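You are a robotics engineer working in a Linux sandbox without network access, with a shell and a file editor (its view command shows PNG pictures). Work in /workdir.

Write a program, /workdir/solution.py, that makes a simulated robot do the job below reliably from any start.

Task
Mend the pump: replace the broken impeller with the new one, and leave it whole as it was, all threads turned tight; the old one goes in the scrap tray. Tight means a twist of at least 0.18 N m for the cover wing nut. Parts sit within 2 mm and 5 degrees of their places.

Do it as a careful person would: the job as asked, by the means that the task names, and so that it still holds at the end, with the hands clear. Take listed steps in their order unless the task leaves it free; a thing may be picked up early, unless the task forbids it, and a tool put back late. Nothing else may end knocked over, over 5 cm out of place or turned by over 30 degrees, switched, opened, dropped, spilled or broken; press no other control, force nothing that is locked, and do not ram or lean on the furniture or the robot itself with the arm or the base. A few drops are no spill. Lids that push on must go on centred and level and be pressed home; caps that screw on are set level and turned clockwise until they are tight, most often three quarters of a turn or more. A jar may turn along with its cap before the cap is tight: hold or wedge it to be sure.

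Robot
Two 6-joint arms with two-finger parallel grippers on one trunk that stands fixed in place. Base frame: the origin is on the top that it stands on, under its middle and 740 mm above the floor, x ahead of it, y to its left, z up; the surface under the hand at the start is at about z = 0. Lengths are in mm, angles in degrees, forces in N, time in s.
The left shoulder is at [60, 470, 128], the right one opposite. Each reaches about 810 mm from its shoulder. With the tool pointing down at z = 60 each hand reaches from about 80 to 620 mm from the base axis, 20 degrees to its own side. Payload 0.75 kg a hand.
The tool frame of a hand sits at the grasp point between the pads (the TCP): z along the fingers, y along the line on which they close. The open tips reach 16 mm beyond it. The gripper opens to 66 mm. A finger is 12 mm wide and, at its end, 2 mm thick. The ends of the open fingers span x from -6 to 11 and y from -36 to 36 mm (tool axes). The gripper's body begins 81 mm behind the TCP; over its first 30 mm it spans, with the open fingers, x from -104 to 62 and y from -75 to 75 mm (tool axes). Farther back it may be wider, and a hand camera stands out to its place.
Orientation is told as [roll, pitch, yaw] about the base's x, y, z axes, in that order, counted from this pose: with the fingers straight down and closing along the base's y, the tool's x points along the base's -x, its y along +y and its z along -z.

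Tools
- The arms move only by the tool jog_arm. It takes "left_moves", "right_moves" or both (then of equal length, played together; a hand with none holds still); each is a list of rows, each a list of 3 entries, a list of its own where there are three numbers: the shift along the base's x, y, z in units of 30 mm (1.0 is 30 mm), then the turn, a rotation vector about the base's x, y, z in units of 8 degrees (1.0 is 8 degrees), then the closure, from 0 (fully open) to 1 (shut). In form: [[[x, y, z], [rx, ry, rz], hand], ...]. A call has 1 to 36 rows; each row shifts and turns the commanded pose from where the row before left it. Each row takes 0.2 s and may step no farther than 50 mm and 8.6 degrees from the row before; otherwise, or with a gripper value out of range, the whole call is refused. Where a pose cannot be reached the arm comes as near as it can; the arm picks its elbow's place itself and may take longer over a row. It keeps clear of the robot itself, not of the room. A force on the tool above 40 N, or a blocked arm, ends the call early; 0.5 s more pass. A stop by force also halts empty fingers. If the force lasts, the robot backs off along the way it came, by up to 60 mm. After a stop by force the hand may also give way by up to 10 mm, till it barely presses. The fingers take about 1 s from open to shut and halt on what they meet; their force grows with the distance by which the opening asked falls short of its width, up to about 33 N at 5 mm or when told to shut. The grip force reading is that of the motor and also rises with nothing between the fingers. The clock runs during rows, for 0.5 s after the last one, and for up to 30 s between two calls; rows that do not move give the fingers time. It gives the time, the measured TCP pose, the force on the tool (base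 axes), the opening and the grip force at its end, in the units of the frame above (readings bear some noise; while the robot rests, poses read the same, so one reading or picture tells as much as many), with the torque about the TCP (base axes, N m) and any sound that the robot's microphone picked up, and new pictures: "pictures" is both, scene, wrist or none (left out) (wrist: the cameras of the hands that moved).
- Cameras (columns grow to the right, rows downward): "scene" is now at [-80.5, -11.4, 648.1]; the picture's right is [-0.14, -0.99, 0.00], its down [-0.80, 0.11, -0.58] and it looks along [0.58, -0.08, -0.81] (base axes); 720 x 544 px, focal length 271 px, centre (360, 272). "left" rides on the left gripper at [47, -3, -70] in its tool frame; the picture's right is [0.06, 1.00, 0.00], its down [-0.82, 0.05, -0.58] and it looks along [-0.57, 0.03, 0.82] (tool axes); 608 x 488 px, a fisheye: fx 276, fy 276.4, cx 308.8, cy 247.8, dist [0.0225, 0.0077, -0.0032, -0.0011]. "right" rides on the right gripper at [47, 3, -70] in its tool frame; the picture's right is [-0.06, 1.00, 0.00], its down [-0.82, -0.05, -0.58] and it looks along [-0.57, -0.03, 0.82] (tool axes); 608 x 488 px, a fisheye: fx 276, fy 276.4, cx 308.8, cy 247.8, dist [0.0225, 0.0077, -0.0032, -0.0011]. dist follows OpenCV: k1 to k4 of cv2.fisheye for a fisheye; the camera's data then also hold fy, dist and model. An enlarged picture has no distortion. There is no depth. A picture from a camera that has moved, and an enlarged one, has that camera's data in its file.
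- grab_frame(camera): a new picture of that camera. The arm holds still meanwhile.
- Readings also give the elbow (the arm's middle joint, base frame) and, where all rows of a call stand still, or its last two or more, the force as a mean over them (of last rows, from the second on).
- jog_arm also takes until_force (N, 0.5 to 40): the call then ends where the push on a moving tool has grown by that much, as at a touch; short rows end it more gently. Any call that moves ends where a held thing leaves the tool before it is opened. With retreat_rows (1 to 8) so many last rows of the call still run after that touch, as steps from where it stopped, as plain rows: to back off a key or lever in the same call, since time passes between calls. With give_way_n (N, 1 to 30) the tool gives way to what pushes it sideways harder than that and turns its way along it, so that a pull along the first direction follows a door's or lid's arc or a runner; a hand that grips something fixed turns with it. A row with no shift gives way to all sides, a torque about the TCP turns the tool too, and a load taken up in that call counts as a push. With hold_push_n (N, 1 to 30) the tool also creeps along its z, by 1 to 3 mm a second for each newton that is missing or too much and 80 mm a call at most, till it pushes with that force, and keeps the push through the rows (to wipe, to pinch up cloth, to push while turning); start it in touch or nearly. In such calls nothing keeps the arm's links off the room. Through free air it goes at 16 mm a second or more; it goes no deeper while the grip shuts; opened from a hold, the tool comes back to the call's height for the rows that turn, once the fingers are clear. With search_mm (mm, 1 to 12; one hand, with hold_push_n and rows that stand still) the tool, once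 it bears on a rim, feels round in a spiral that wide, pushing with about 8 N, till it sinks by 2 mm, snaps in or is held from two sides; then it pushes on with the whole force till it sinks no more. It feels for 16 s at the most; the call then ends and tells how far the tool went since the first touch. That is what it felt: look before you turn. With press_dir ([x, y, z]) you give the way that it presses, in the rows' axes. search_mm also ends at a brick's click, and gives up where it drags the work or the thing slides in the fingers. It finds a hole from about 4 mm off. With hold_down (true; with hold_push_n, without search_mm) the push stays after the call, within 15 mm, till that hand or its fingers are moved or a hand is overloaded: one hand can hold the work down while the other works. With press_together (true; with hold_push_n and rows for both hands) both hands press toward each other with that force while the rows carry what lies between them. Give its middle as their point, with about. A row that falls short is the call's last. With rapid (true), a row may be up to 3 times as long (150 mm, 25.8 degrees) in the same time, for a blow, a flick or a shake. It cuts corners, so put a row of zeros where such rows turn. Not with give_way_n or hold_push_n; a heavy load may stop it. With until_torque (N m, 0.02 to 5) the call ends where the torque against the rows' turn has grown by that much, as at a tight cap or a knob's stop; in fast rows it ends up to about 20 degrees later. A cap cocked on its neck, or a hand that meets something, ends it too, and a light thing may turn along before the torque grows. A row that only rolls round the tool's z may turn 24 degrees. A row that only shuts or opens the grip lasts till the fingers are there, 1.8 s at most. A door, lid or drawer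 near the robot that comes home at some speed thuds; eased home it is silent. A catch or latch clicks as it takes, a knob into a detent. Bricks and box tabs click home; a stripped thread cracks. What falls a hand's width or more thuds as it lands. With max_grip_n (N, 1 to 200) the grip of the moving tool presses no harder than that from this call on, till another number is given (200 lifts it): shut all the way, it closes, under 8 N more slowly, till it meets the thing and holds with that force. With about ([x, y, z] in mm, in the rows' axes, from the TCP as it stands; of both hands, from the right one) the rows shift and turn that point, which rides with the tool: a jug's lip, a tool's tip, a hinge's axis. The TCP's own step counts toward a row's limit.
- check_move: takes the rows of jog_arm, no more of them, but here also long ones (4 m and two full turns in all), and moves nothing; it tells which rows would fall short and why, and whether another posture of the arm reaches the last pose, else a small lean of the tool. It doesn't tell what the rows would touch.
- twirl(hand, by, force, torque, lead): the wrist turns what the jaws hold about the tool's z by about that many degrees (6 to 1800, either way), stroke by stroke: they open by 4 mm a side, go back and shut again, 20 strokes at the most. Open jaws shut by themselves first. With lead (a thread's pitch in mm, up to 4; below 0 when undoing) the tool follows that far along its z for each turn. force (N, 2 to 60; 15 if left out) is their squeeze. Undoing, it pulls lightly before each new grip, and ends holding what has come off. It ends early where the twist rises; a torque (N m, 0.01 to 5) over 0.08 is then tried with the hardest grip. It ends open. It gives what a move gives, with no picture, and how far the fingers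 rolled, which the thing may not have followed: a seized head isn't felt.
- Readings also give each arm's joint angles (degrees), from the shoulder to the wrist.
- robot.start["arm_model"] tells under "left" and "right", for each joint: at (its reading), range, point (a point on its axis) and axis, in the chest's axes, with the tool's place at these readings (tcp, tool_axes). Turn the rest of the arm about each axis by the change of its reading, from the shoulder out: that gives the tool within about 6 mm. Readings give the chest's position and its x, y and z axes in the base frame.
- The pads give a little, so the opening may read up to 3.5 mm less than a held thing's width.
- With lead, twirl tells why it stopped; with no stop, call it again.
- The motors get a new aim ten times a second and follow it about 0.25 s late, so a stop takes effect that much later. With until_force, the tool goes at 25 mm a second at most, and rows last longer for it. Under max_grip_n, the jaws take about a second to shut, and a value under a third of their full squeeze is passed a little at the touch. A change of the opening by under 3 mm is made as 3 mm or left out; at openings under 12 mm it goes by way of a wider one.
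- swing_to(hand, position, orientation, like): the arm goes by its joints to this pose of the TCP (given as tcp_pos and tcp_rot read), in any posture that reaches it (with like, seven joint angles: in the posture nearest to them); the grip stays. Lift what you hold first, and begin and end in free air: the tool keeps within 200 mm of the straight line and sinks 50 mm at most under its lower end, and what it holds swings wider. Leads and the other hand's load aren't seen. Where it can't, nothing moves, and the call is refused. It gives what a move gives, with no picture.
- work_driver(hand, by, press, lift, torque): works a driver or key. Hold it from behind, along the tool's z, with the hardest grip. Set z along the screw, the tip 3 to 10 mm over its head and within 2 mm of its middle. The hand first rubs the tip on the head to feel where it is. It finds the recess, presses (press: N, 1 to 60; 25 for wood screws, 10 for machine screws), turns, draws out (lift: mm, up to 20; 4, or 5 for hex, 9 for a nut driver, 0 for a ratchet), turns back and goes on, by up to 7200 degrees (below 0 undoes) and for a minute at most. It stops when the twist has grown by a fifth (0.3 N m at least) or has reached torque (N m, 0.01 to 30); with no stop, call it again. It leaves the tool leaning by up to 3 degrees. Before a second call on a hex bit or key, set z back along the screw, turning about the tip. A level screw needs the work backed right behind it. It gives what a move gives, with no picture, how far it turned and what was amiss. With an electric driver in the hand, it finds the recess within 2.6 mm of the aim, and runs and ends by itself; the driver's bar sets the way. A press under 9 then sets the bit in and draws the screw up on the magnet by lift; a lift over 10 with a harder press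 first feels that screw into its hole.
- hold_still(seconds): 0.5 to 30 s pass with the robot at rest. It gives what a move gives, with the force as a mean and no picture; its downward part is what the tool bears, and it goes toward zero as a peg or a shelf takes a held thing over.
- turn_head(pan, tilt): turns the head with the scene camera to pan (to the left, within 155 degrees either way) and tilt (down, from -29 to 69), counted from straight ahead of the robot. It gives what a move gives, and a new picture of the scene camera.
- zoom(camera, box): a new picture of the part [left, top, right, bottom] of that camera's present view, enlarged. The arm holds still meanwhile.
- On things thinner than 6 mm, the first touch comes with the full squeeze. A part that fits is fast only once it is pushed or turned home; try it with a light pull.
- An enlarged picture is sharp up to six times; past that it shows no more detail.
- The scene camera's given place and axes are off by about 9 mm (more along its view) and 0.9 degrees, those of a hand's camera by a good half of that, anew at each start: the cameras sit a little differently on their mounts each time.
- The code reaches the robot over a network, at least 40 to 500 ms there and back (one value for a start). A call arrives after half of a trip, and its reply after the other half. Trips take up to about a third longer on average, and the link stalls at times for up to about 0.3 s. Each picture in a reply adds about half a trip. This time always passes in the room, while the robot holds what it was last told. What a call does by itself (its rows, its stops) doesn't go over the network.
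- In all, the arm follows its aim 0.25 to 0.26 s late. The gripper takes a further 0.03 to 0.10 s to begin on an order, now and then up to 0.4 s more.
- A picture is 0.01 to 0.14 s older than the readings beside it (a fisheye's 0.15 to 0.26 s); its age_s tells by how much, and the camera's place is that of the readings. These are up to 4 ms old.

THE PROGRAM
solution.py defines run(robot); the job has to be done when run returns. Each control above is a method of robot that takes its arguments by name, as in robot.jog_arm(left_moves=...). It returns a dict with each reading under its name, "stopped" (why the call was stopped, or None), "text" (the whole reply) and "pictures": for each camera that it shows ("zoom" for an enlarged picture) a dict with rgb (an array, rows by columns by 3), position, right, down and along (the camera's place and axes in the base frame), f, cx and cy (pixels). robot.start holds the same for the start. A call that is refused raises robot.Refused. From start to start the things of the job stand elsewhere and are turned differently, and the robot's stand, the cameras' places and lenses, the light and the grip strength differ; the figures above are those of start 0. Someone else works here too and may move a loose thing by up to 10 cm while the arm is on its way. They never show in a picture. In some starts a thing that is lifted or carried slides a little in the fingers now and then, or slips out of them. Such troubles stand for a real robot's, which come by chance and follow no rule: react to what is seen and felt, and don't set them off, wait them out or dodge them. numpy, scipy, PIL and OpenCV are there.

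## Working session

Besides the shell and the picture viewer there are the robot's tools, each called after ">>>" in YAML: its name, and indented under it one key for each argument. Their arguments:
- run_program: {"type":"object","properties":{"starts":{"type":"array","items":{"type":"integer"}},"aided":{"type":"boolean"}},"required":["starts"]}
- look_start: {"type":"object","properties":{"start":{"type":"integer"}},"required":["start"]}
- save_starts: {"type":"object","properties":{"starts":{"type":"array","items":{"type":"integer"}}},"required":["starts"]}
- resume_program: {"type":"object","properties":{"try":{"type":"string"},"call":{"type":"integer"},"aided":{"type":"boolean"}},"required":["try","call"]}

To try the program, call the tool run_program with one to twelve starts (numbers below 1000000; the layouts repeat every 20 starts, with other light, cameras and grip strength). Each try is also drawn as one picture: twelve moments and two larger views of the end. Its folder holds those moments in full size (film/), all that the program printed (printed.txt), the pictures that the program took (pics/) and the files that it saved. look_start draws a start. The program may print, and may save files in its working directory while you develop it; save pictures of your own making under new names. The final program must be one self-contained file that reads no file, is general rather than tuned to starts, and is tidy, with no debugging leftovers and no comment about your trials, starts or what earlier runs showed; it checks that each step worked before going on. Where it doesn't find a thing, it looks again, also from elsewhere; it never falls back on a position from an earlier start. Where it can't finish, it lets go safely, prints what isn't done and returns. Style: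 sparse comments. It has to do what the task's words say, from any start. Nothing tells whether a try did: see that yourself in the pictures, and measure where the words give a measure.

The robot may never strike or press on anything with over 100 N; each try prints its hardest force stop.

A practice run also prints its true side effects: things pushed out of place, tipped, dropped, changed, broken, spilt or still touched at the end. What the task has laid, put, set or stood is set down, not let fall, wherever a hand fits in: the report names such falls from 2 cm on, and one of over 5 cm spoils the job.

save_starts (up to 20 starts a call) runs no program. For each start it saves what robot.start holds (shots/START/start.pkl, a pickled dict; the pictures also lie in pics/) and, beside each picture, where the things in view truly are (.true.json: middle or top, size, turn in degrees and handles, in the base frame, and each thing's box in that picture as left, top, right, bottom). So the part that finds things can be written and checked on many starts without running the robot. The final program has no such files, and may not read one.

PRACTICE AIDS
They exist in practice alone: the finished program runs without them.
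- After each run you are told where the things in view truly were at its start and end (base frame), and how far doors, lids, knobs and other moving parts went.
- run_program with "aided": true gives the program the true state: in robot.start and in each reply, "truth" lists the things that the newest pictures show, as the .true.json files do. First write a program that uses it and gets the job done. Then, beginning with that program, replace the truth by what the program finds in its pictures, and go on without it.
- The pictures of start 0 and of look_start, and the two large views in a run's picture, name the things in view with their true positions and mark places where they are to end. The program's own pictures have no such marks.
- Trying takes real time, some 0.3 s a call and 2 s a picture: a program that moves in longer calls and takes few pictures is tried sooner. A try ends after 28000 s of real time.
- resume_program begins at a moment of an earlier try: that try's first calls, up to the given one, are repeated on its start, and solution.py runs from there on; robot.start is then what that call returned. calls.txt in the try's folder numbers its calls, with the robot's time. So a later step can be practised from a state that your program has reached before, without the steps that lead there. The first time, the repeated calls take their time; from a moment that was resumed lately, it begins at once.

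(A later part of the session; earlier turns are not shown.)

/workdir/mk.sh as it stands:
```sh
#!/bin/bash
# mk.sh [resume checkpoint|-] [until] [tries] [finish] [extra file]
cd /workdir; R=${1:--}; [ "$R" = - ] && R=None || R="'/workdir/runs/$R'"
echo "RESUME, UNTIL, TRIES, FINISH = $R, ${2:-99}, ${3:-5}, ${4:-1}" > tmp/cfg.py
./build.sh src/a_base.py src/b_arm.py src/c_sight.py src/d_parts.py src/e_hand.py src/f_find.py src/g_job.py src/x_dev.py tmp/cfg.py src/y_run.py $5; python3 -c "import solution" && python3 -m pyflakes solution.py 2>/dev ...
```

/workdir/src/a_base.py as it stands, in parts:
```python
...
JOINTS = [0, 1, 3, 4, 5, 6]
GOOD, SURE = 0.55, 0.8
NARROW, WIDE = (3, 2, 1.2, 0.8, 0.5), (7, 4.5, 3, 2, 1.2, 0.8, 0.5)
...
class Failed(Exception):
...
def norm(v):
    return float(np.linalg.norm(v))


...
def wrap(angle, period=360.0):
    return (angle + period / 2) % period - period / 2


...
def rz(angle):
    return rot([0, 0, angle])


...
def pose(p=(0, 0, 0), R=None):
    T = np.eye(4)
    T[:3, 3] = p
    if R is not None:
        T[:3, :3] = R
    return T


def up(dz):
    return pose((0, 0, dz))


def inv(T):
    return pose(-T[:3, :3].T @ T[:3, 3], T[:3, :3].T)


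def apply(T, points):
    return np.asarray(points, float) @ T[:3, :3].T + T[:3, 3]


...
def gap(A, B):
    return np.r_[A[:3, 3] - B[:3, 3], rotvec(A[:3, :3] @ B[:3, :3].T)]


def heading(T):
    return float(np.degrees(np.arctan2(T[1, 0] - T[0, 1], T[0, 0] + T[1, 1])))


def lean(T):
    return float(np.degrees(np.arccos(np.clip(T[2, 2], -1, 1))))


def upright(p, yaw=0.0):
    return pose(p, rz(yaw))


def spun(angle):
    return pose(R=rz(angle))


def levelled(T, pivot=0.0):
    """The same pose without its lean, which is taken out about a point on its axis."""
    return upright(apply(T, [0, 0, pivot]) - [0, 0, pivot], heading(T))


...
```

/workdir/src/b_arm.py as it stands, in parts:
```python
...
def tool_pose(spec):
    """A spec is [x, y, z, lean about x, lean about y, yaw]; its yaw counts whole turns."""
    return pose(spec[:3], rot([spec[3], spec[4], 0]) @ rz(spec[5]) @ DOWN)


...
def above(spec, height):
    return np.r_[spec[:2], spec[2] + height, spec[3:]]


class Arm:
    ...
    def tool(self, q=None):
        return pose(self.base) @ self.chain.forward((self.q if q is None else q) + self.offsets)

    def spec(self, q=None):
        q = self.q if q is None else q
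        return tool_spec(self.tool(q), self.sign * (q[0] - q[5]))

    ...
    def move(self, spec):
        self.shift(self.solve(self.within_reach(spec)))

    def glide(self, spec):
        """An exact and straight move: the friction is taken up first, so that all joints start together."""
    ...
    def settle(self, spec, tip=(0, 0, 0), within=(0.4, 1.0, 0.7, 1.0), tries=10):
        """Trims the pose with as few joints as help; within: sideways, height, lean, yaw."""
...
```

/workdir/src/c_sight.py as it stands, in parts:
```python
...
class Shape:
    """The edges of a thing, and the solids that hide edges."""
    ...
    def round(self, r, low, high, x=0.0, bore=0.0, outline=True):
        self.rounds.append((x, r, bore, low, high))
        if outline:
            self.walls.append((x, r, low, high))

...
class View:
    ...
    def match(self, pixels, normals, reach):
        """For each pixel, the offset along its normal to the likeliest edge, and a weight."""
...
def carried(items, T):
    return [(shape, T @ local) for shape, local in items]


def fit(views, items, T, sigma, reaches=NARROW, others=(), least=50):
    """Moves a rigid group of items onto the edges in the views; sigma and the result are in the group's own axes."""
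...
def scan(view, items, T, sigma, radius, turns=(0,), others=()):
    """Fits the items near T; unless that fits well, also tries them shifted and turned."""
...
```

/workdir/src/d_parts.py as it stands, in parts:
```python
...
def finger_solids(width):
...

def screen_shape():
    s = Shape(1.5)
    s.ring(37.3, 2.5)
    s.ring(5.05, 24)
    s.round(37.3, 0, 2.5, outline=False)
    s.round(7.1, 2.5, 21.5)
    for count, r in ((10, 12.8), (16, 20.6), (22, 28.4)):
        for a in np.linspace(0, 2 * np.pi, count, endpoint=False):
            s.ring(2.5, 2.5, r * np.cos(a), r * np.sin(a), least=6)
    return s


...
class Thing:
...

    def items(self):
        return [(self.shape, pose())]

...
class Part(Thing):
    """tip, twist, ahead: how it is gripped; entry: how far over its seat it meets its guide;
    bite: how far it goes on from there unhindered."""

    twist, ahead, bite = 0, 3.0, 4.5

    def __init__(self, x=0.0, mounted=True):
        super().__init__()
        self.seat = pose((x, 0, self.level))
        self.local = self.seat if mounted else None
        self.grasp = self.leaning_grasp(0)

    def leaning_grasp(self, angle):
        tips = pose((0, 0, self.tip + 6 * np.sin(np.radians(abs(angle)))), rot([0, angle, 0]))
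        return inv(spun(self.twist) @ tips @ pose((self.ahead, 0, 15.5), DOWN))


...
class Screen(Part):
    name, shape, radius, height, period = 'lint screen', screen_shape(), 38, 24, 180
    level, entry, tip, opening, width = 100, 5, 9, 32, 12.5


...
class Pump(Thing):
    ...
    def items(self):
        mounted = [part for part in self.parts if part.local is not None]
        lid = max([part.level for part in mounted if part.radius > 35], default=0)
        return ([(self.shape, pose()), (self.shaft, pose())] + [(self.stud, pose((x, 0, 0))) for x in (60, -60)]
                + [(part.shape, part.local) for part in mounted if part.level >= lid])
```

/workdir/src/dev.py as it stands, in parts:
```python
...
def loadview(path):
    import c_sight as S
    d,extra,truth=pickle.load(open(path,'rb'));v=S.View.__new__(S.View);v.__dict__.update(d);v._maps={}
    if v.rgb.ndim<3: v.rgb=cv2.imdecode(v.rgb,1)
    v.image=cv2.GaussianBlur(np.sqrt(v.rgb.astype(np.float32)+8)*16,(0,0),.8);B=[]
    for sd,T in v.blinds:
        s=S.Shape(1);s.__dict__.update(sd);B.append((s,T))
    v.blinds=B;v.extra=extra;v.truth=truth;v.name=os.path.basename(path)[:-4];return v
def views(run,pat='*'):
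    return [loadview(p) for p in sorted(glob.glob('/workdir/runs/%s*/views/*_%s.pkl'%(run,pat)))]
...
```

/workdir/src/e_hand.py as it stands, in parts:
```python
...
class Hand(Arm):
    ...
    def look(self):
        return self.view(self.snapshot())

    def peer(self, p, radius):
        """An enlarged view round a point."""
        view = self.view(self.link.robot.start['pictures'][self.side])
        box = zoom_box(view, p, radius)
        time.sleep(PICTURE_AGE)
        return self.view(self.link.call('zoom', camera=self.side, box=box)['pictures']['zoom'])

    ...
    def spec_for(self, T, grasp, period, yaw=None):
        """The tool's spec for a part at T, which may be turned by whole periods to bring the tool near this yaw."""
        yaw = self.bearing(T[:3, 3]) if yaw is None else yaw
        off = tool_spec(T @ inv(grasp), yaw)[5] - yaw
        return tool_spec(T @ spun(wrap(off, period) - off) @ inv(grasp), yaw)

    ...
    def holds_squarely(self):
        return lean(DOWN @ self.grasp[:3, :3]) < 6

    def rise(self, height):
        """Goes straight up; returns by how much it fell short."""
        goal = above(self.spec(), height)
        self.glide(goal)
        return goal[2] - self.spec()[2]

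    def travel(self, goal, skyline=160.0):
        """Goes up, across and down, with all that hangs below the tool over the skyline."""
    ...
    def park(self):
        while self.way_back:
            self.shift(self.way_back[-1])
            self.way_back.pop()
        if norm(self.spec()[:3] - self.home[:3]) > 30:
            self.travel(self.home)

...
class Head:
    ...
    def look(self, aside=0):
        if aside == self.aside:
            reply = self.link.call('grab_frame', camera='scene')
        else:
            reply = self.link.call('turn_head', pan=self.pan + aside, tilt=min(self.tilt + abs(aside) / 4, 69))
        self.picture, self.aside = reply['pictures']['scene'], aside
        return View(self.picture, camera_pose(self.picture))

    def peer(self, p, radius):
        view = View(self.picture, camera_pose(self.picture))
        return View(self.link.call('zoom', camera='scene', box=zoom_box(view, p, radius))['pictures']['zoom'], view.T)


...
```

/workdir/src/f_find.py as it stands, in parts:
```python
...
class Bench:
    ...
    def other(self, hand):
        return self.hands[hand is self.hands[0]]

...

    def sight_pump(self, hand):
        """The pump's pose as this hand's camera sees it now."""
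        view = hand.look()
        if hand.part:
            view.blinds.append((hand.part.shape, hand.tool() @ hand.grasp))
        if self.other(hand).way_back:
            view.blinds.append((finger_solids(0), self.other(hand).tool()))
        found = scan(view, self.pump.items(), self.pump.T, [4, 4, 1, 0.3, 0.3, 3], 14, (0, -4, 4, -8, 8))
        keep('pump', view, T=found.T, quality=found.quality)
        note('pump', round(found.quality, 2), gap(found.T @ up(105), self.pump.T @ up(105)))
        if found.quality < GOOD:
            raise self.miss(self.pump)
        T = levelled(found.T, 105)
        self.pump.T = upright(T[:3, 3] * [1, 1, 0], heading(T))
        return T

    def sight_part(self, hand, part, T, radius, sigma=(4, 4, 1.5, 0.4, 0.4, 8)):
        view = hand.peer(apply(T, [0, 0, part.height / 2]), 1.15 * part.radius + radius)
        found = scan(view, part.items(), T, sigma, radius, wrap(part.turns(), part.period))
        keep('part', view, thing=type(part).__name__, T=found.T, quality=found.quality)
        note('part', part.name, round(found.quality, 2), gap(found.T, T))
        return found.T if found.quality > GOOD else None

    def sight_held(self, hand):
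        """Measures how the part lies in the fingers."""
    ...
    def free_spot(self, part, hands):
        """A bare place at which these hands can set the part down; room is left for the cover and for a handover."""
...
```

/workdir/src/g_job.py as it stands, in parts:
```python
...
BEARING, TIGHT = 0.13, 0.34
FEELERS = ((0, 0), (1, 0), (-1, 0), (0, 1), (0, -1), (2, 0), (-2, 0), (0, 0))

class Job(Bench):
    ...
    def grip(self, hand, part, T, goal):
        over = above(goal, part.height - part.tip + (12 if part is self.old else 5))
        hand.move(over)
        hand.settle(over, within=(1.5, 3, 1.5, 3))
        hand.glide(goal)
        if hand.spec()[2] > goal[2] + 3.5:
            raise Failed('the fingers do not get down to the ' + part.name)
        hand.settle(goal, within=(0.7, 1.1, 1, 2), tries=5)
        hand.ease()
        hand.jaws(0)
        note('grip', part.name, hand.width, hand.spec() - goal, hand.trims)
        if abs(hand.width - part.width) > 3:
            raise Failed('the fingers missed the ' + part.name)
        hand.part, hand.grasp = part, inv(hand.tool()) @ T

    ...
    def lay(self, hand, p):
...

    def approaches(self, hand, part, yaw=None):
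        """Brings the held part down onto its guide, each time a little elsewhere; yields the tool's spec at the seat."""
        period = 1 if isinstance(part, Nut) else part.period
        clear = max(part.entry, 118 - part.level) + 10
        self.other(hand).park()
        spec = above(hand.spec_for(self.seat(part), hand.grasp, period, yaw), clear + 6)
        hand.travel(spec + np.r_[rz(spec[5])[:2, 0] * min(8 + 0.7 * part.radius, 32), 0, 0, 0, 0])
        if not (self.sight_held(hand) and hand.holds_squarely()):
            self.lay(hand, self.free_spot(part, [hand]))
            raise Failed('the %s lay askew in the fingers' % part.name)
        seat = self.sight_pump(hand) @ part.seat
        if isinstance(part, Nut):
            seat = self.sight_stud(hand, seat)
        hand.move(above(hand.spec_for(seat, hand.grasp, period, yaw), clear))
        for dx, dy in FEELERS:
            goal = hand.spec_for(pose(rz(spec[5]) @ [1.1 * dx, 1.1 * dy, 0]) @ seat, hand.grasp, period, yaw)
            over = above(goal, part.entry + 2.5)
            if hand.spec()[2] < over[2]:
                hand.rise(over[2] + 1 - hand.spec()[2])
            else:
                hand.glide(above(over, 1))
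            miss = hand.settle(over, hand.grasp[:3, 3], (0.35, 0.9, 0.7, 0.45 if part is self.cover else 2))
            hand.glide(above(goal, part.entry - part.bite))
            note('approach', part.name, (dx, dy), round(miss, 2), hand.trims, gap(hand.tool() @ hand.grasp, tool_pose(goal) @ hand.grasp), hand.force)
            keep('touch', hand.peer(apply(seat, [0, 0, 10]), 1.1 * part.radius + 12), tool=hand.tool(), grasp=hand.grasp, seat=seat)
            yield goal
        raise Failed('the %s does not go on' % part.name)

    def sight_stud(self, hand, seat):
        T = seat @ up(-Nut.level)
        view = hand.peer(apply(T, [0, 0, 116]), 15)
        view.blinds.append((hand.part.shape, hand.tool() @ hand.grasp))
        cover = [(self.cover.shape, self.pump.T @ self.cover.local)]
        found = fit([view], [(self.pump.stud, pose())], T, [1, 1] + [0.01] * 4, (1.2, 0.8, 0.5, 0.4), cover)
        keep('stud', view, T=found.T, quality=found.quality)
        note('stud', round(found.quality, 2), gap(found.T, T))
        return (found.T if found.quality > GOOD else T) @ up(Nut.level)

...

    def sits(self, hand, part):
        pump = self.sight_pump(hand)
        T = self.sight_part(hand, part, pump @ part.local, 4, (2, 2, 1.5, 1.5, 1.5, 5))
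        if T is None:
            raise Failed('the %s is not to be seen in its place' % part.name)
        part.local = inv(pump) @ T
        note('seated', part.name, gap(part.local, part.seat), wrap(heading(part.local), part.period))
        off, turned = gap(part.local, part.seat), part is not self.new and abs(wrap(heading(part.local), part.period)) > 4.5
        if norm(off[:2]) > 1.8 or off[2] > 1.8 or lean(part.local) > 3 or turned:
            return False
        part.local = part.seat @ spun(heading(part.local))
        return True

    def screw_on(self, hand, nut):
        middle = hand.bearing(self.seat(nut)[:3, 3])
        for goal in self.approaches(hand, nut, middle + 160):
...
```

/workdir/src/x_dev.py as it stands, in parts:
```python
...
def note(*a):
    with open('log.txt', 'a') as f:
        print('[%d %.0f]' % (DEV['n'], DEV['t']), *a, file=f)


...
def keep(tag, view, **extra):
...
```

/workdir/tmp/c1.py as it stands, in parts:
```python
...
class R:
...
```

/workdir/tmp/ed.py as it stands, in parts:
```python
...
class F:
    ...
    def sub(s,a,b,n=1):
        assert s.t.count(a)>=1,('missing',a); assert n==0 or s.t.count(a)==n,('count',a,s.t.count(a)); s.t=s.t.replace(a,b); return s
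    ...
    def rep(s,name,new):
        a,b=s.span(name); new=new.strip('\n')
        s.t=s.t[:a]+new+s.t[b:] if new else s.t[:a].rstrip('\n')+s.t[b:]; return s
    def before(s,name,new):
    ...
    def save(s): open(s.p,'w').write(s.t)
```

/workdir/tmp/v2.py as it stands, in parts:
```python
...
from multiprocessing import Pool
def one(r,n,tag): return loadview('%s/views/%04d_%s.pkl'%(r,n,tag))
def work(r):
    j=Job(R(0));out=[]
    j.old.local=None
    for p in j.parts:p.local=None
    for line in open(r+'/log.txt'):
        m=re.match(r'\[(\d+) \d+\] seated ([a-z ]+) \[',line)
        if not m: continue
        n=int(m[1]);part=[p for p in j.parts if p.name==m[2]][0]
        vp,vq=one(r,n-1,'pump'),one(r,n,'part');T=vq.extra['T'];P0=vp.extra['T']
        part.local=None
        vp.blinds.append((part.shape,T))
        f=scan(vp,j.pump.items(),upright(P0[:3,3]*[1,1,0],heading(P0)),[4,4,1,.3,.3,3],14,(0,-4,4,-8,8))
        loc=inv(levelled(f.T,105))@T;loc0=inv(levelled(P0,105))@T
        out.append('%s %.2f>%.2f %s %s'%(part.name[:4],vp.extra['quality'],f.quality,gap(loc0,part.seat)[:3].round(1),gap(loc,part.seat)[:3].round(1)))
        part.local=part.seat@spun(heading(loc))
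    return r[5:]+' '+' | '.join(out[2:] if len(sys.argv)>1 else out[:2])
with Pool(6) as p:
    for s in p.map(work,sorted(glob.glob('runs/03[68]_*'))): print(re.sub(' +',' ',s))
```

```bash
cd /workdir && cat > tmp/v3.py <<'E'
from c1 import *
import glob,re
from multiprocessing import Pool
def work(r):
    j=Job(R(0));out=[]
    names=[re.search(r'approach ([a-z ]+) \(',l)[1] for l in open(r+'/log.txt') if ' approach ' in l]
    for name,v in zip(names,views(r[5:],'touch')):
        part=[p for p in j.parts if p.name==name][0];e=v.extra
        items=carried(part.items(),e['grasp'])
        f=fit([v],items,e['tool'],[3,2,2,.7,2,6],(1.2,.8,.5))
        g=gap(inv(e['tool'])@f.T@e['grasp'],e['grasp'])
        out.append('%s %.2f %.1f/%.1f/%.1f/%.1f'%(name[:3],f.quality,norm(g[:2]),g[2],norm(g[3:5]),g[5]))
    return r[5:]+' '+' | '.join(out)
with Pool(6) as p:
    for s in p.map(work,sorted(glob.glob('runs/03[68]_*'))): print(re.sub(' +',' ',s).replace('_start',' '))
E
python3 tmp/v3.py
```

```text
036 21 new 0.93 0.0/-0.1/0.1/-0.3 | red 0.98 1.1/-0.9/2.7/-0.8 | lin 0.95 0.0/-0.0/0.0/-0.1 | cov 0.82 0.1/-0.1/0.4/-0.3 | win 0.84 0.8/-0.1/0.8/3.8 | win 0.67 1.4/-0.1/1.0/5.8
036 43 new 0.86 0.5/-0.3/0.9/-0.7 | red 0.82 0.2/-0.3/0.3/-0.0 | lin 0.95 0.1/0.1/0.4/-0.1 | cov 0.80 0.1/0.1/0.1/-0.1 | win 0.90 0.7/-0.1/0.2/-1.0 | win 0.94 0.7/-0.2/0.6/-2.5
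036 44 new 0.90 0.2/-0.2/0.1/-0.4 | red 0.97 0.9/-0.9/2.0/0.5 | lin 0.92 0.0/-0.0/0.1/-0.0 | cov 0.73 0.1/-0.0/0.1/0.2 | win 0.37 1.5/0.6/4.1/1.5 | win 0.50 0.0/0.1/0.2/2.1
036 47 new 0.85 0.3/-0.4/0.2/-0.4 | red 0.87 0.1/-0.3/0.3/-0.1 | lin 0.93 0.1/0.3/0.1/-0.1 | cov 0.79 0.1/-0.0/0.1/0.0 | win 0.92 0.0/0.0/0.2/-0.1 | win 0.91 0.2/-0.2/0.6/0.0
036 48 new 0.88 0.0/-0.1/0.1/-0.2 | red 0.90 0.1/0.1/0.7/0.0 | lin 0.93 0.0/0.0/0.3/0.0 | cov 0.77 0.0/0.0/0.4/-0.2 | win 0.94 0.1/0.1/0.4/-0.1 | win 0.93 1.3/-0.2/0.9/3.5
036 49 new 0.91 0.3/-0.4/0.2/-0.2 | red 0.86 0.5/-0.4/1.2/0.0 | lin 0.92 0.0/0.0/0.2/0.1 | cov 0.83 0.1/0.0/0.1/0.1 | win 0.96 0.3/-0.2/0.1/2.7 | win 0.40 0.5/-0.1/0.4/1.1
036 50 new 0.85 0.1/-0.2/0.3/-0.5 | red 0.66 0.1/-0.3/0.1/-1.0 | lin 0.81 0.2/-0.2/1.5/-0.0 | cov 0.87 0.7/-0.1/1.5/-0.0 | win 0.43 2.1/-4.0/0.7/-2.6 | win 0.96 0.2/-0.3/0.4/-2.8
036 51 new 0.87 0.4/-0.5/0.2/-0.4 | red 0.91 0.0/0.1/0.4/-0.2 | lin 0.94 0.1/0.4/0.3/-0.2 | cov 0.67 0.2/0.0/0.1/0.3 | win 0.89 0.0/-0.1/0.5/0.1 | win 0.93 0.3/-0.4/0.4/0.0
036 52 new 0.88 0.1/-0.0/0.4/-0.5 | red 0.83 0.3/-0.4/0.7/-0.5 | lin 0.88 0.0/-0.1/0.2/0.0 | cov 0.86 0.1/0.0/0.1/0.0 | win 0.90 0.0/0.0/0.6/0.2 | win 0.90 0.2/-0.2/0.5/-0.1
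036 53 new 0.95 0.2/-0.3/0.2/-1.6 | red 0.96 0.1/-0.2/0.5/0.1 | lin 0.88 0.1/-0.1/0.3/-0.0 | cov 0.84 0.0/-0.1/0.1/-0.0 | win 0.95 0.1/-0.1/0.3/-0.0 | win 0.53 2.6/2.3/4.6/-2.6
036 54 
036 57 new 0.93 0.1/-0.0/0.1/-0.4 | red 0.90 0.1/0.0/0.3/-0.1 | lin 0.96 0.1/0.0/0.7/-0.1 | cov 0.57 2.0/-0.4/4.8/-0.3 | win 0.26 0.3/0.7/1.0/-0.9
038 54 new 0.82 0.2/-0.4/0.1/-0.4 | red 0.80 0.3/-0.3/0.6/-0.3 | lin 0.96 0.0/0.0/0.2/-0.1 | cov 0.77 0.1/0.2/0.3/0.0 | win 0.45 0.4/-0.1/1.0/1.4 | win 0.92 0.3/-0.4/0.7/0.0
038 55 new 0.89 0.2/0.3/0.1/-0.1 | red 0.95 0.0/-0.1/0.4/0.0 | lin 0.95 0.1/0.2/0.3/-0.0 | cov 0.78 0.0/-0.0/0.0/-0.1 | win 0.93 0.0/-0.0/1.1/-0.2 | win 0.93 0.0/-0.0/0.3/-0.1
038 56 new 0.93 0.1/-0.1/0.1/-0.2 | red 1.00 0.5/-0.4/1.4/-0.1 | lin 0.95 0.1/0.1/0.2/-0.0 | cov 0.85 0.1/-0.1/0.1/-0.0 | win 0.92 0.1/-0.2/0.3/-0.6 | win 0.95 0.1/-0.2/0.6/0.0
038 57 new 0.92 0.1/-0.1/0.2/-0.4 | red 0.86 0.1/0.1/0.6/0.0 | lin 0.87 0.1/-0.0/0.4/-0.1 | cov 0.37 0.2/-1.2/1.4/-0.6 | cov 0.34 0.9/-0.9/1.2/-0.4 | cov 0.24 0.6/1.3/0.9/-0.3
038 58 new 0.69 0.3/0.3/0.2/-0.8 | red 0.89 0.1/-0.1/0.3/-0.0 | lin 0.91 0.1/0.2/0.6/0.0 | cov 0.83 0.1/-0.1/0.1/-0.1 | win 0.90 1.4/-0.1/0.4/-2.0 | win 0.91 0.0/-0.0/0.2/-0.1
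038 59 new 0.97 0.0/-0.0/0.0/-0.3 | red 0.95 0.1/-0.1/0.3/-0.0 | lin 0.95 0.1/0.1/0.2/-0.2 | cov 0.84 0.0/0.0/0.1/0.1 | win 0.85 0.5/-0.2/0.4/2.6 | win 0.92 0.1/-0.2/0.1/0.0
038 60 new 0.88 0.4/-0.4/0.2/-0.3 | red 0.95 0.0/0.0/0.1/-0.1 | lin 0.93 0.3/0.5/0.5/0.0 | cov 0.84 0.1/0.0/0.2/-0.1 | win 0.78 0.9/0.2/0.4/-4.1 | win 0.97 0.0/-0.0/0.4/0.0
038 61 new 0.91 0.1/0.1/0.4/-0.7 | red 0.84 0.1/-0.0/0.4/-0.1 | lin 0.85 0.0/-0.1/0.1/-0.0 | cov 0.82 0.7/-0.1/1.6/-0.4 | win 0.89 0.0/-0.0/0.7/0.0 | win 0.88 0.1/-0.1/0.3/0.2
038 62 new 0.91 0.0/-0.1/0.1/-0.2 | red 0.94 0.7/-0.7/1.8/-0.1 | lin 0.92 0.1/0.2/0.7/-0.0 | cov 0.86 0.2/-0.1/0.3/-0.2 | win 0.93 0.1/-0.0/0.4/0.0 | win 0.94 0.2/-0.2/0.2/3.0
038 65 new 0.92 0.1/0.3/0.4/-0.5 | red 0.91 0.0/-0.0/0.2/0.1 | lin 0.93 0.1/0.2/0.3/0.1 | cov 0.84 0.0/-0.1/0.1/-0.0 | win 0.87 0.1/0.1/0.4/0.3 | win 0.93 0.4/0.1/0.8/-2.4
038 66 new 0.86 0.7/-0.1/1.7/-1.3 | red 0.82 0.5/-0.4/0.8/0.5 | lin 0.94 0.2/0.4/0.4/-0.0 | cov 0.81 0.1/-0.0/0.0/0.1 | win 0.96 0.6/-0.0/0.9/-3.7 | win 0.50 0.9/0.2/1.2/0.2
038 75 new 0.93 0.1/0.2/0.4/-0.9 | red 0.92 0.0/0.0/0.0/0.1 | lin 0.90 0.2/0.5/0.5/-0.1 | cov 0.83 0.1/0.0/0.2/-0.1 | win 0.95 0.0/0.0/0.2/-0.1 | win 0.74 0.2/0.0/0.8/-3.6
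```

```bash
cd /workdir && rm -rf old/src_ctx6 && cp -r src old/src_ctx6 && cat tmp/ed.py && cat > tmp/e1.py <<'E'
from ed import F
F('g_job').sub("FEELERS = ((0, 0), (1, 0), (-1, 0), (0, 1), (0, -1), (2, 0), (-2, 0), (0, 0))","FEELERS = ((0, 0), (0, 0), (1, 0), (-1, 0), (0, 1), (0, -1), (2, 0), (-2, 0))").rep('approaches','''
    def line_up(self, hand, part, spec):
        """Sights the held part and its seat from a little beside the spec."""
        self.other(hand).park()
        hand.travel(spec + np.r_[rz(spec[5])[:2, 0] * min(8 + 0.7 * part.radius, 32), 0, 0, 0, 0])
        if not (self.sight_held(hand) and hand.holds_squarely()):
            self.lay(hand, self.free_spot(part, [hand]))
            raise Failed('the %s lay askew in the fingers' % part.name)
        seat = self.sight_pump(hand) @ part.seat
        return self.sight_stud(hand, seat) if isinstance(part, Nut) else seat

    def approaches(self, hand, part, yaw=None):
        """Brings the held part down onto its guide, each time a little elsewhere; yields the tool's spec at the seat."""
        period = 1 if isinstance(part, Nut) else part.period
        clear = max(part.entry, 118 - part.level) + 10
        for dx, dy in FEELERS:
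            seat = self.line_up(hand, part, above(hand.spec_for(self.seat(part), hand.grasp, period, yaw), clear + 6))
            goal = hand.spec_for(seat, hand.grasp, period, yaw)
            goal[:3] += rz(goal[5]) @ [1.1 * dx, 1.1 * dy, 0]
            over = above(goal, part.entry + 2.5)
            hand.move(above(goal, clear))
            hand.glide(above(over, 1))
            miss = hand.settle(over, hand.grasp[:3, 3], (0.35, 0.9, 0.7, 0.45 if part is self.cover else 2))
            hand.glide(above(goal, part.entry - part.bite))
            note('approach', part.name, (dx, dy), round(miss, 2), hand.trims, gap(hand.tool() @ hand.grasp, tool_pose(goal) @ hand.grasp), hand.force)
            keep('touch', hand.peer(apply(seat, [0, 0, 10]), 1.1 * part.radius + 12), tool=hand.tool(), grasp=hand.grasp, seat=seat)
            yield goal
            hand.rise(goal[2] + clear - hand.spec()[2])
        raise Failed('the %s does not go on' % part.name)
''').sub('''        found = fit([view], [(self.pump.stud, pose())], T, [1, 1] + [0.01] * 4, (1.2, 0.8, 0.5, 0.4), cover)
''','''        found = max((fit([view], [(self.pump.stud, pose())], pose((x, y, 0)) @ T, [1, 1] + [0.01] * 4, (0.8, 0.5, 0.4), cover)
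                     for x, y in itertools.product((0, -0.8, 0.8, -1.6, 1.6), repeat=2)), key=quality)
''').rep('sits','''
    def sits(self, hand, part):
        T = self.sight_part(hand, part, self.pump.T @ part.local, 12, (3, 3, 2, 1.5, 1.5, 5))
        if T is None:
            self.sight_pump(hand)
            raise Failed('the %s is not to be seen in its place' % part.name)
        part.local = inv(self.pump.T) @ T
        part.local = inv(self.sight_pump(hand, part)) @ T
        note('seated', part.name, gap(part.local, part.seat), wrap(heading(part.local), part.period))
        off, turned = gap(part.local, part.seat), part is not self.new and abs(wrap(heading(part.local), part.period)) > 4.5
        if norm(off[:2]) > 2.4 or off[2] > 1.8 or lean(part.local) > 3 or turned:
            return False
        part.local = part.seat @ spun(heading(part.local))
        return True
''').sub("            raise Failed('the fingers do not get down to the ' + part.name)","            note('short', hand.spec() - goal, hand.force)\n            raise Failed('the fingers do not get down to the ' + part.name)").save()
F('f_find').rep('sight_pump','''
    def sight_pump(self, hand, loose=None):
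        """The pump's pose as this hand's camera sees it now, not judged by the loose part on it."""
        view = hand.look()
        if hand.part:
            view.blinds.append((hand.part.shape, hand.tool() @ hand.grasp))
        if loose:
            view.blinds.append((loose.shape, self.pump.T @ loose.local))
        if self.other(hand).way_back:
            view.blinds.append((finger_solids(0), self.other(hand).tool()))
        found = scan(view, self.pump.items(loose), self.pump.T, [4, 4, 1, 0.3, 0.3, 3], 14, (0, -4, 4, -8, 8))
        keep('pump', view, T=found.T, quality=found.quality)
        note('pump', round(found.quality, 2), gap(found.T @ up(105), self.pump.T @ up(105)))
        if found.quality < FAIR:
            raise self.miss(self.pump)
        T = levelled(found.T, 105)
        self.pump.T = upright(T[:3, 3] * [1, 1, 0], heading(T))
        return T
''').save()
F('a_base').sub("GOOD, SURE = 0.55, 0.8","FAIR, GOOD, SURE = 0.5, 0.55, 0.8").save()
F('d_parts').sub("def screen_shape():","def screen_shape(holes=((10, 12.8), (16, 20.6), (22, 28.4))):").sub("for count, r in ((10, 12.8), (16, 20.6), (22, 28.4)):","for count, r in holes:").sub('''    bite: how far it goes on from there unhindered."""

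    twist, ahead, bite = 0, 3.0, 4.5
''','''    bite: how far it goes on from there unhindered; plain: a simpler shape, for when it is part of the pump."""

    twist, ahead, bite, plain = 0, 3.0, 4.5, None
''').sub("    level, entry, tip, opening, width = 100, 5, 9, 32, 12.5\n","    level, entry, tip, opening, width, plain = 100, 5, 9, 32, 12.5, screen_shape(())\n").sub('''    def items(self):
        mounted = [part for part in self.parts if part.local is not None]''','''    def items(self, but=None):
        mounted = [part for part in self.parts if part.local is not None and part is not but]''').sub("[(part.shape, part.local) for part in mounted","[(part.plain or part.shape, part.local) for part in mounted").save()
E
python3 tmp/e1.py && ./mk.sh - 99 5 1 2>&1 | grep -v pyflakes
cat > tmp/v4.py <<'E'
from c1 import *
import glob,re
from multiprocessing import Pool
def one(r,n,tag): return loadview('%s/views/%04d_%s.pkl'%(r,n,tag))
def work(r):
    j=Job(R(0));out=[];step=0;done=set()
    for p in j.nuts+[j.cover]:p.local=None
    for line in open(r+'/log.txt'):
        m=re.search(r'STEP (\d+)',line)
        if m: step=int(m[1])
        m=re.match(r'\[(\d+) \d+\] pump 0',line)
        if m and step in (4,10) and step not in done:
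            done.add(step);v=one(r,int(m[1]),'pump');P0=v.extra['T']
            f=scan(v,j.pump.items(),upright(P0[:3,3]*[1,1,0],heading(P0)),[4,4,1,.3,.3,3],14,(0,-4,4,-8,8))
            out.append('%d %.2f>%.2f %s'%(step,v.extra['quality'],f.quality,gap(f.T@up(105),P0@up(105))[[0,1,2,5]].round(1)))
    return r[5:]+' '+' | '.join(out)
with Pool(6) as p:
    for s in p.map(work,sorted(glob.glob('runs/03[68]_*'))): print(re.sub(' +',' ',s))
E
python3 tmp/v4.py
```

```text
import re
class F:
    def __init__(s,name): s.p='/workdir/src/'+name+'.py'; s.t=open(s.p).read()
    def sub(s,a,b,n=1):
        assert s.t.count(a)>=1,('missing',a); assert n==0 or s.t.count(a)==n,('count',a,s.t.count(a)); s.t=s.t.replace(a,b); return s
    def span(s,name):
        a=s.t.index('    def %s('%name); m=re.search(r'\n+(    def |def |class )',s.t[a+5:]); return a,(a+5+m.start() if m else len(s.t.rstrip('\n')))
    def rep(s,name,new):
        a,b=s.span(name); new=new.strip('\n')
        s.t=s.t[:a]+new+s.t[b:] if new else s.t[:a].rstrip('\n')+s.t[b:]; return s
    def before(s,name,new):
        a,_=s.span(name); s.t=s.t[:a]+new.strip('\n')+'\n\n'+s.t[a:]; return s
    def save(s): open(s.p,'w').write(s.t)
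036_start21 4 0.85>0.78 [ 0. -0.1 0.1 0.1] | 10 0.71>0.71 [-0.3 0.2 0. -0.1]
036_start43 4 0.78>0.66 [ 0.1 -0.3 0.2 0.1] | 10 0.65>0.65 [-0.2 -0. 0. -0.1]
036_start44 4 0.74>0.66 [ 0.2 -0.6 0.5 0.1] | 10 0.66>0.70 [-0.1 0.4 0.2 -0. ]
036_start47 4 0.76>0.72 [ 0.4 0.3 0.2 -0.1] | 10 0.74>0.69 [-0.1 0.2 -0. 0.1]
036_start48 4 0.79>0.69 [ 0.1 -0.2 0.2 0. ] | 10 0.76>0.73 [ 0. -0.1 0.1 0. ]
036_start49 4 0.80>0.73 [-0.2 -0.5 0.3 0.1] | 10 0.66>0.71 [0.7 1.2 0.4 0.2]
036_start50 4 0.76>0.71 [-0. -1.2 1.1 0.2] | 10 0.79>0.81 [-0.1 0.4 0.4 -0.1]
036_start51 4 0.71>0.61 [0.5 1. 1. 0. ] | 10 0.74>0.69 [-0. -0. 0.1 0. ]
036_start52 4 0.75>0.64 [-0.5 -0.8 0.7 0.2] | 10 0.76>0.70 [0. 0.1 0. 0. ]
036_start53 4 0.73>0.68 [ 0.2 -0.6 0.3 0.1] | 10 0.83>0.82 [-0. 0.2 -0. -0.1]
036_start54 4 0.65>0.59 [ 0.7 -0.5 0.7 -0. ]
036_start57 4 0.72>0.71 [ 1. -0.4 0.6 0.2] | 10 0.66>0.74 [-0.2 0.5 0.6 -0.1]
038_start54 4 0.77>0.63 [ 0.3 -0.5 0.4 0. ] | 10 0.57>0.68 [-0.4 0.4 0.7 -0. ]
038_start55 4 0.65>0.56 [ 1. 1.5 0.1 -0.3] | 10 0.79>0.77 [-0.2 -0.3 0.1 0.1]
038_start56 4 0.81>0.73 [ 0.1 -0.3 0.1 -0. ] | 10 0.85>0.83 [ 0.1 0.2 -0. -0. ]
038_start57 4 0.74>0.71 [ 0.2 -1.1 0.6 0.1] | 10 0.70>0.75 [-0.2 0.6 0.4 -0.2]
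038_start58 4 0.82>0.77 [-0.2 -0.1 -0.2 0.1] | 10 0.87>0.80 [ 0.2 -0.1 -0.1 0. ]
038_start59 4 0.76>0.72 [-0.7 0.1 0.4 0. ] | 10 0.72>0.68 [ 0.5 -0.3 -0. -0.1]
038_start60 4 0.77>0.72 [ 0.2 0.8 0.5 -0. ] | 10 0.65>0.73 [-0.8 0. -0.2 0.5]
038_start61 4 0.80>0.69 [ 0.2 -0.6 0.4 0.2] | 10 0.76>0.75 [-0.2 0.5 0.6 -0.2]
038_start62 4 0.69>0.71 [-0.3 0.3 0. 0.2] | 10 0.75>0.72 [-0.1 -0. 0.1 -0. ]
038_start65 4 0.76>0.76 [ 0.3 0.6 0.4 -0.1] | 10 0.77>0.76 [-0.3 -0.9 0. 0.2]
038_start66 4 0.84>0.77 [ 0.1 -0. 0.1 0.1] | 10 0.73>0.77 [ 0.3 0.6 0.3 -0.1]
038_start75 4 0.69>0.71 [0.7 1.2 0.2 0.2] | 10 0.80>0.78 [-0. -0.2 0.2 0. ]
```

```bash
cd /workdir && cat > tmp/e1.py <<'E'
from ed import F
F('d_parts').sub('''def screen_shape(holes=((10, 12.8), (16, 20.6), (22, 28.4))):''','def screen_shape():').sub("for count, r in holes:","for count, r in ((10, 12.8), (16, 20.6), (22, 28.4)):").sub("; plain: a simpler shape, for when it is part of the pump.","; loose: it has too much play to tell where the pump is.").sub("twist, ahead, bite, plain = 0, 3.0, 4.5, None","twist, ahead, bite, loose = 0, 3.0, 4.5, False").sub("width, plain = 100, 5, 9, 32, 12.5, screen_shape(())","width, loose = 100, 5, 9, 32, 12.5, True").sub("[(part.plain or part.shape, part.local) for part in mounted if part.level >= lid])","[(part.shape.edgeless() if part.loose or part is doubtful else part.shape, part.local)\n                   for part in mounted if part.level >= lid])").sub('''    def items(self, but=None):
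        mounted = [part for part in self.parts if part.local is not None and part is not but]''','''    def items(self, doubtful=None):
        mounted = [part for part in self.parts if part.local is not None]''').save()
F('c_sight').before('edges','''
    def edgeless(self):
        bare = Shape(self.step)
        bare.rounds, bare.hulls = self.rounds, self.hulls
        return bare
''').save()
F('f_find').sub('''        if loose:
            view.blinds.append((loose.shape, self.pump.T @ loose.local))
''','').sub("hand, loose=None","hand, doubtful=None").sub("not judged by the loose part on it","not judged by the doubtful part on it").sub("self.pump.items(loose)","self.pump.items(doubtful)").save()
E
python3 tmp/e1.py && ./mk.sh - 99 5 1 2>&1 | grep -v pyflakes; python3 tmp/v4.py | cut -c1-100
sed -i 's/        part.local=None$/        part.local=inv(upright(P0[:3,3]*[1,1,0],heading(P0)))@T/; /vp.blinds.append/d; s/j.pump.items(),upright/j.pump.items(part),upright/' tmp/v2.py; python3 tmp/v2.py x | cut -c1-140
```

```text
036_start21 4 0.85>0.74 [ 0.1 -0.3 0.4 0.1] | 10 0.71>0.66 [-0.4 0.2 0.3 -0.1]
036_start43 4 0.78>0.69 [ 0.1 -0.2 0.3 0.1] | 10 0.65>0.70 [-0.2 0.1 0.5 -0.1]
036_start44 4 0.74>0.71 [ 0.2 -0.9 0.6 0.1] | 10 0.66>0.68 [-0.2 0.4 0.5 -0. ]
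036_start47 4 0.76>0.73 [ 0.5 0.4 0.4 -0.1] | 10 0.74>0.66 [-0. 0.4 0.4 0.2]
036_start48 4 0.79>0.70 [ 0.1 -0.5 0.5 0.1] | 10 0.76>0.70 [-0.1 0.5 1.2 -0.1]
036_start49 4 0.80>0.73 [-0.2 -0.5 0.5 0.1] | 10 0.66>0.72 [0.8 1.2 0.5 0.2]
036_start50 4 0.76>0.72 [-0. -1. 1.2 0.2] | 10 0.79>0.79 [-0.1 0.6 0.6 -0.2]
036_start51 4 0.71>0.66 [0.6 1.1 1.1 0. ] | 10 0.74>0.65 [-0. 0.1 0.7 0. ]
036_start52 4 0.75>0.64 [-0.4 -0.8 0.8 0.2] | 10 0.76>0.69 [0.1 0. 0.3 0. ]
036_start53 4 0.73>0.71 [ 0.3 -0.8 0.2 0.1] | 10 0.83>0.78 [-0. 0.4 0. -0.1]
036_start54 4 0.65>0.65 [ 0.7 -0.4 0.7 0. ]
036_start57 4 0.72>0.77 [ 1. -0.4 0.6 0.2] | 10 0.66>0.77 [-0.3 0.5 0.8 -0.1]
038_start54 4 0.77>0.65 [ 0.3 -0.4 0.6 0. ] | 10 0.57>0.75 [-0.4 0.4 0.9 -0.1]
038_start55 4 0.65>0.65 [ 0.9 1.6 0.2 -0.2] | 10 0.79>0.74 [-0.4 -0.4 0. 0.1]
038_start56 4 0.81>0.72 [ 0.1 -0.5 0.1 -0. ] | 10 0.85>0.80 [ 0.1 0.2 -0.1 -0. ]
038_start57 4 0.74>0.76 [ 0.2 -1.1 0.4 0.1] | 10 0.70>0.76 [-0.3 0.6 0.7 -0.2]
038_start58 4 0.82>0.77 [-0.3 -0.1 -0. 0.1] | 10 0.87>0.80 [ 0.2 -0.1 0.1 0. ]
038_start59 4 0.76>0.73 [-0.9 0.2 0.7 -0.1] | 10 0.72>0.68 [ 0.6 -0.3 -0.1 -0.1]
038_start60 4 0.77>0.69 [ 0.2 0.9 0.6 -0. ] | 10 0.65>0.74 [-0.8 0. -0.1 0.6]
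038_start61 4 0.80>0.72 [ 0.2 -0.6 0.6 0.1] | 10 0.76>0.72 [-0.3 0.6 0.9 -0.2]
038_start62 4 0.69>0.72 [-0.5 0.3 0.4 0.3] | 10 0.75>0.71 [-0.3 -0.1 -0.1 -0. ]
038_start65 4 0.76>0.75 [ 0.5 1. 0.7 -0.2] | 10 0.77>0.77 [-0.4 -1. -0.1 0.2]
038_start66 4 0.84>0.78 [ 0. -0.2 0.3 0.1] | 10 0.73>0.76 [ 0.3 0.7 0.4 -0.2]
038_start75 4 0.69>0.75 [0.8 1.3 0.2 0.2] | 10 0.80>0.75 [-0. -0.2 0.1 0. ]
036_start21 lint 0.81>0.71 [-0. -0. -0.3] [-0.1 0.3 -0.8] | cove 0.75>0.67 [ 0. 0. -0.7] [ 0.1 0.9 -1.4]
036_start43 lint 0.71>0.68 [ 0.3 -0.1 -0.8] [-0.6 0.5 -1.7] | cove 0.70>0.80 [-0. -0.1 0.1] [-0.6 0.5 -1.1]
036_start44 lint 0.76>0.69 [-0.2 -0. -0.8] [-0.2 -0.4 -1.3] | cove 0.74>0.84 [-0.3 -0. -0.6] [-1.1 0. -1.2]
036_start47 lint 0.84>0.75 [-0.1 0.1 -0.7] [-0.5 0.1 -0.9] | cove 0.79>0.84 [-0.3 -0.4 -0.3] [-0.2 -0.6 -0.5]
036_start48 lint 0.75>0.68 [ 0.1 -0.2 -0.4] [-0.8 -0.3 -0.9] | cove 0.74>0.86 [ 0.1 -0.1 -0.6] [-0. -0.1 -1.8]
036_start49 lint 0.74>0.70 [-0.2 0. -0.4] [-0.9 0. -0.6] | cove 0.73>0.74 [-0.4 0.1 -0.2] [-1.2 0. -0.4]
036_start50 lint 0.75>0.68 [ 0.1 -0. -0.2] [ 0.3 0.1 -0.7] | cove 0.81>0.84 [-0.1 -0.3 -0.4] [ 0.7 -0.3 -0.5]
036_start51 lint 0.75>0.66 [ 0. -0.1 -0.6] [ 0.6 -0.1 -1.2] | cove 0.66>0.80 [-0.3 -0.4 0. ] [-0.1 -0.7 -0.6]
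036_start52 lint 0.73>0.65 [ 0.1 0.2 -0.8] [-0.4 0.4 -1.2] | cove 0.82>0.75 [ 0.2 -0.1 -0.4] [ 0.2 -0.3 -0.7]
036_start53 lint 0.87>0.77 [-0.1 0.1 -0.4] [-0.2 0. -0.6] | cove 0.74>0.85 [-0.4 0. -0.3] [-1.2 0.2 -0.6]
036_start54 
036_start57 lint 0.76>0.77 [-0. -0. -0.2] [-0.1 -0.4 -0.9] | cove 0.81>0.85 [-0.2 0. 0.1] [-0.6 -0.1 -0.3]
038_start54 lint 0.64>0.62 [ 0.1 -0.3 -0.6] [-0. 0.6 -1.3] | cove 0.72>0.74 [ 0.3 -0.2 -0.6] [ 0.9 -0. -1.4]
038_start55 lint 0.81>0.68 [ 0. 0.2 -0.1] [-0.1 0.3 -0.5] | cove 0.76>0.86 [ 0.2 0.3 -0.5] [ 0.5 0.6 -0.7]
038_start56 lint 0.83>0.71 [ 0.6 -0.5 -1.4] [ 0.5 -0.7 -1.4] | cove 0.80>0.89 [ 0.1 0.1 -0.6] [ 0.6 0.3 -0.7]
038_start57 lint 0.76>0.71 [-0. -0.1 -0.2] [ 0.1 0.2 -0.7]
038_start58 lint 0.82>0.71 [ 0.1 0. -0.3] [ 0.5 0. -0.4] | cove 0.83>0.78 [-0.2 0. 0.1] [-0.3 0.1 -0. ]
038_start59 lint 0.83>0.75 [-0.2 0.2 -0.6] [-0.2 0.3 -1. ] | cove 0.79>0.80 [-0.4 -0. -0.9] [-0.8 -0.1 -0.8]
038_start60 lint 0.74>0.74 [-0.2 0.1 -0.3] [ 0.3 0.8 -0.8] | cove 0.81>0.86 [-0.4 -0.4 -0.7] [ 0.1 -0.2 -1. ]
038_start61 lint 0.78>0.73 [-0. -0.3 -0.3] [-0.1 -0.5 -0.9] | cove 0.78>0.80 [-0.2 0.2 -0.1] [-0.3 0.9 -0.9]
038_start62 lint 0.62>0.74 [-0.1 0.3 -0.5] [-0.7 0.8 -0.7] | cove 0.74>0.76 [0.2 0.2 0.1] [-0.2 0.6 -0.1]
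038_start65 lint 0.83>0.75 [ 0.4 -0.1 0.3] [ 0.6 -0.3 -0.1] | cove 0.77>0.85 [0.1 0.6 0.6] [-0.3 -0.1 0.5]
038_start66 lint 0.79>0.75 [-0. 0.3 -0.9] [-0.2 0.8 -1.2] | cove 0.73>0.87 [-0.2 0.4 -0.3] [-0.8 0.8 -0.9]
038_start75 lint 0.80>0.74 [ 0.1 -0.1 -0.4] [ 0.6 -0.4 -0.8] | cove 0.80>0.88 [ 0. -0.3 -0.1] [ 0.6 -0.3 -0.1]
```

```bash
cd /workdir && cat > tmp/xa.py <<'E'
_restore = restore
def restore(path):
    job, k = _restore(path)
    job.cover.local = job.cover.seat
    for h in job.hands: h.aim = None; h.opening = 50
    return job, k
E
./mk.sh 038_start57/ck_10.pkl 11 4 1 tmp/xa.py 2>&1 | grep -v pyflakes
```

```text
(no output)
```

>>> resume_program:
  try: "038_start57"
  call: 568

```text
start 57: the program ran to its end; ended at 783 s after 46 calls; force stops 0; side effects: none; picture: runs/039_start57/film.png
truly, at the start (base frame, mm): drain pump middle [351.0, -12.0, 59.0], turned -88.0 degrees; new impeller middle [389.0, -239.0, 16.0], turned -91.0 degrees; lint screen middle [342.0, -12.0, 112.0], turned -88.0 degrees; pump cover middle [342.0, -12.0, 125.0], turned -88.0 degrees; cover wing nut middle [340.0, 48.0, 120.0], turned -88.0 degrees; cover wing nut middle [344.0, -72.0, 120.0], turned -88.0 degrees; scrap tray top [332.0, 186.0, 4.0], turned -60.0 degrees; scrap tray middle [332.0, 186.0, 18.0], turned -60.0 degrees; drain pump leaflet middle [576.0, -109.0, 133.0], turned -89.0 degrees; blue parts tray middle [343.0, -288.0, 8.0], turned -91.0 degrees; yellow t-shirt middle [437.0, 436.0, 34.0], its own corners (two of the hem, then the upper outer ends) [[437.0, 367.0, 2.0], [437.0, 424.0, 1.0], [530.0, 465.0, 1.0], [355.0, 377.0, 5.0]], the middle of its top edge [442.0, 527.0, 2.0], 21% lying open
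truly, at the end (base frame, mm): drain pump middle [352.0, -13.0, 59.0], turned -89.0 degrees; new impeller middle [342.0, -13.0, 72.0], turned -85.0 degrees; lint screen middle [341.0, -13.0, 112.0], turned -89.0 degrees; pump cover middle [343.0, -12.0, 125.0], turned -89.0 degrees; cover wing nut middle [203.0, 191.0, 10.0], turned -65.0 degrees; cover wing nut middle [185.0, -287.0, 10.0], turned -123.0 degrees; broken impeller middle [332.0, 185.0, 16.0], turned -73.0 degrees; scrap tray top [332.0, 186.0, 4.0], turned -60.0 degrees; blue parts tray middle [343.0, -288.0, 8.0], turned -91.0 degrees; yellow t-shirt middle [437.0, 436.0, 34.0], its own corners (two of the hem, then the upper outer ends) [[437.0, 367.0, 2.0], [437.0, 424.0, 1.0], [530.0, 465.0, 1.0], [355.0, 377.0, 5.0]], the middle of its top edge [442.0, 527.0, 2.0], 21% lying open; scrap tray middle [332.0, 186.0, 18.0], turned -60.0 degrees; drain pump leaflet middle [576.0, -109.0, 133.0], turned -89.0 degrees
```

```bash
cd /workdir && ./lg 039 0 99 "trim" | head -40
```

```text
[514 0] STEP 10 fit the cover wall 0
[517 741] part cover 0.8 [-6.16 1.26 -0.18 -0.07 0.14 -6.83]
[518 741] pump 0.87 [-0.46 0.43 0.14 -0.14 -0.12 -0.24]
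[518 741] seated cover [-1.01 -5.67 -0.32 -0.14 -0.06 -6.59] -6.59
[520 744] pump 0.83 [-0.04 -0.26 0.04 -0.04 -0.14 -0.02]
[521 745] settled 0 [0.1 0.14 0.48 -0.12 -0.08 -0.28]
[525 748] settled 1 [0.61 -0.31 1.1 -0.19 -0.31 -0.11]
[527 750] grip cover 31.0 [-0.98 -0.13 -0.66 0.09 0.45 0.11] 1
[530 752] held cover 0.81 [-0.07 0.01 -0.5 -0.09 0.19 -0.15] width 31.0
[532 755] held cover 0.82 [-0.03 -0.02 -0.02 0.04 -0.09 -0.] width 31.0
[533 755] pump 0.76 [0.37 0.53 0.69 -0.01 -0.14 0.04]
[546 768] settled 10 [0.2 -0.07 0.81 0.09 0.09 0.03]
[548 770] approach cover (0, 0) 0.9 10 [-0.07 1.1 12.56 0.34 -0.06 -0.01] [9.5 17.6 4.3]
[550 771] push 3 1.63 [4.5 6.8 14.] 31.0 [340.51 -1.03 152.04 0.54 0.22 1.77]
[551 772] push 6 -8.13 [1.9 0. 2.1] 31.0 [341.57 -1.52 142.28 -0.49 0.57 1.73]
[553 774] down [0.89 0.76 1.54 0.27 -0.25 -0.06] [11. 18.2 2.4]
[554 774] push 5 -2.91 [-7.5 -12.6 2.8] 31.0 [341.46 -1.75 138.6 0.04 0.33 1.74]
[558 777] part cover 0.82 [0.77 0.85 -0.71 0.12 0.06 -0.33]
[559 777] pump 0.83 [-0.37 -0.42 -0.29 0.16 -0.29 -0.05]
[559 777] seated cover [-1.24 1.18 -0.42 -0.06 0.12 -0.28] -0.28
[560 783] END wall 64
```

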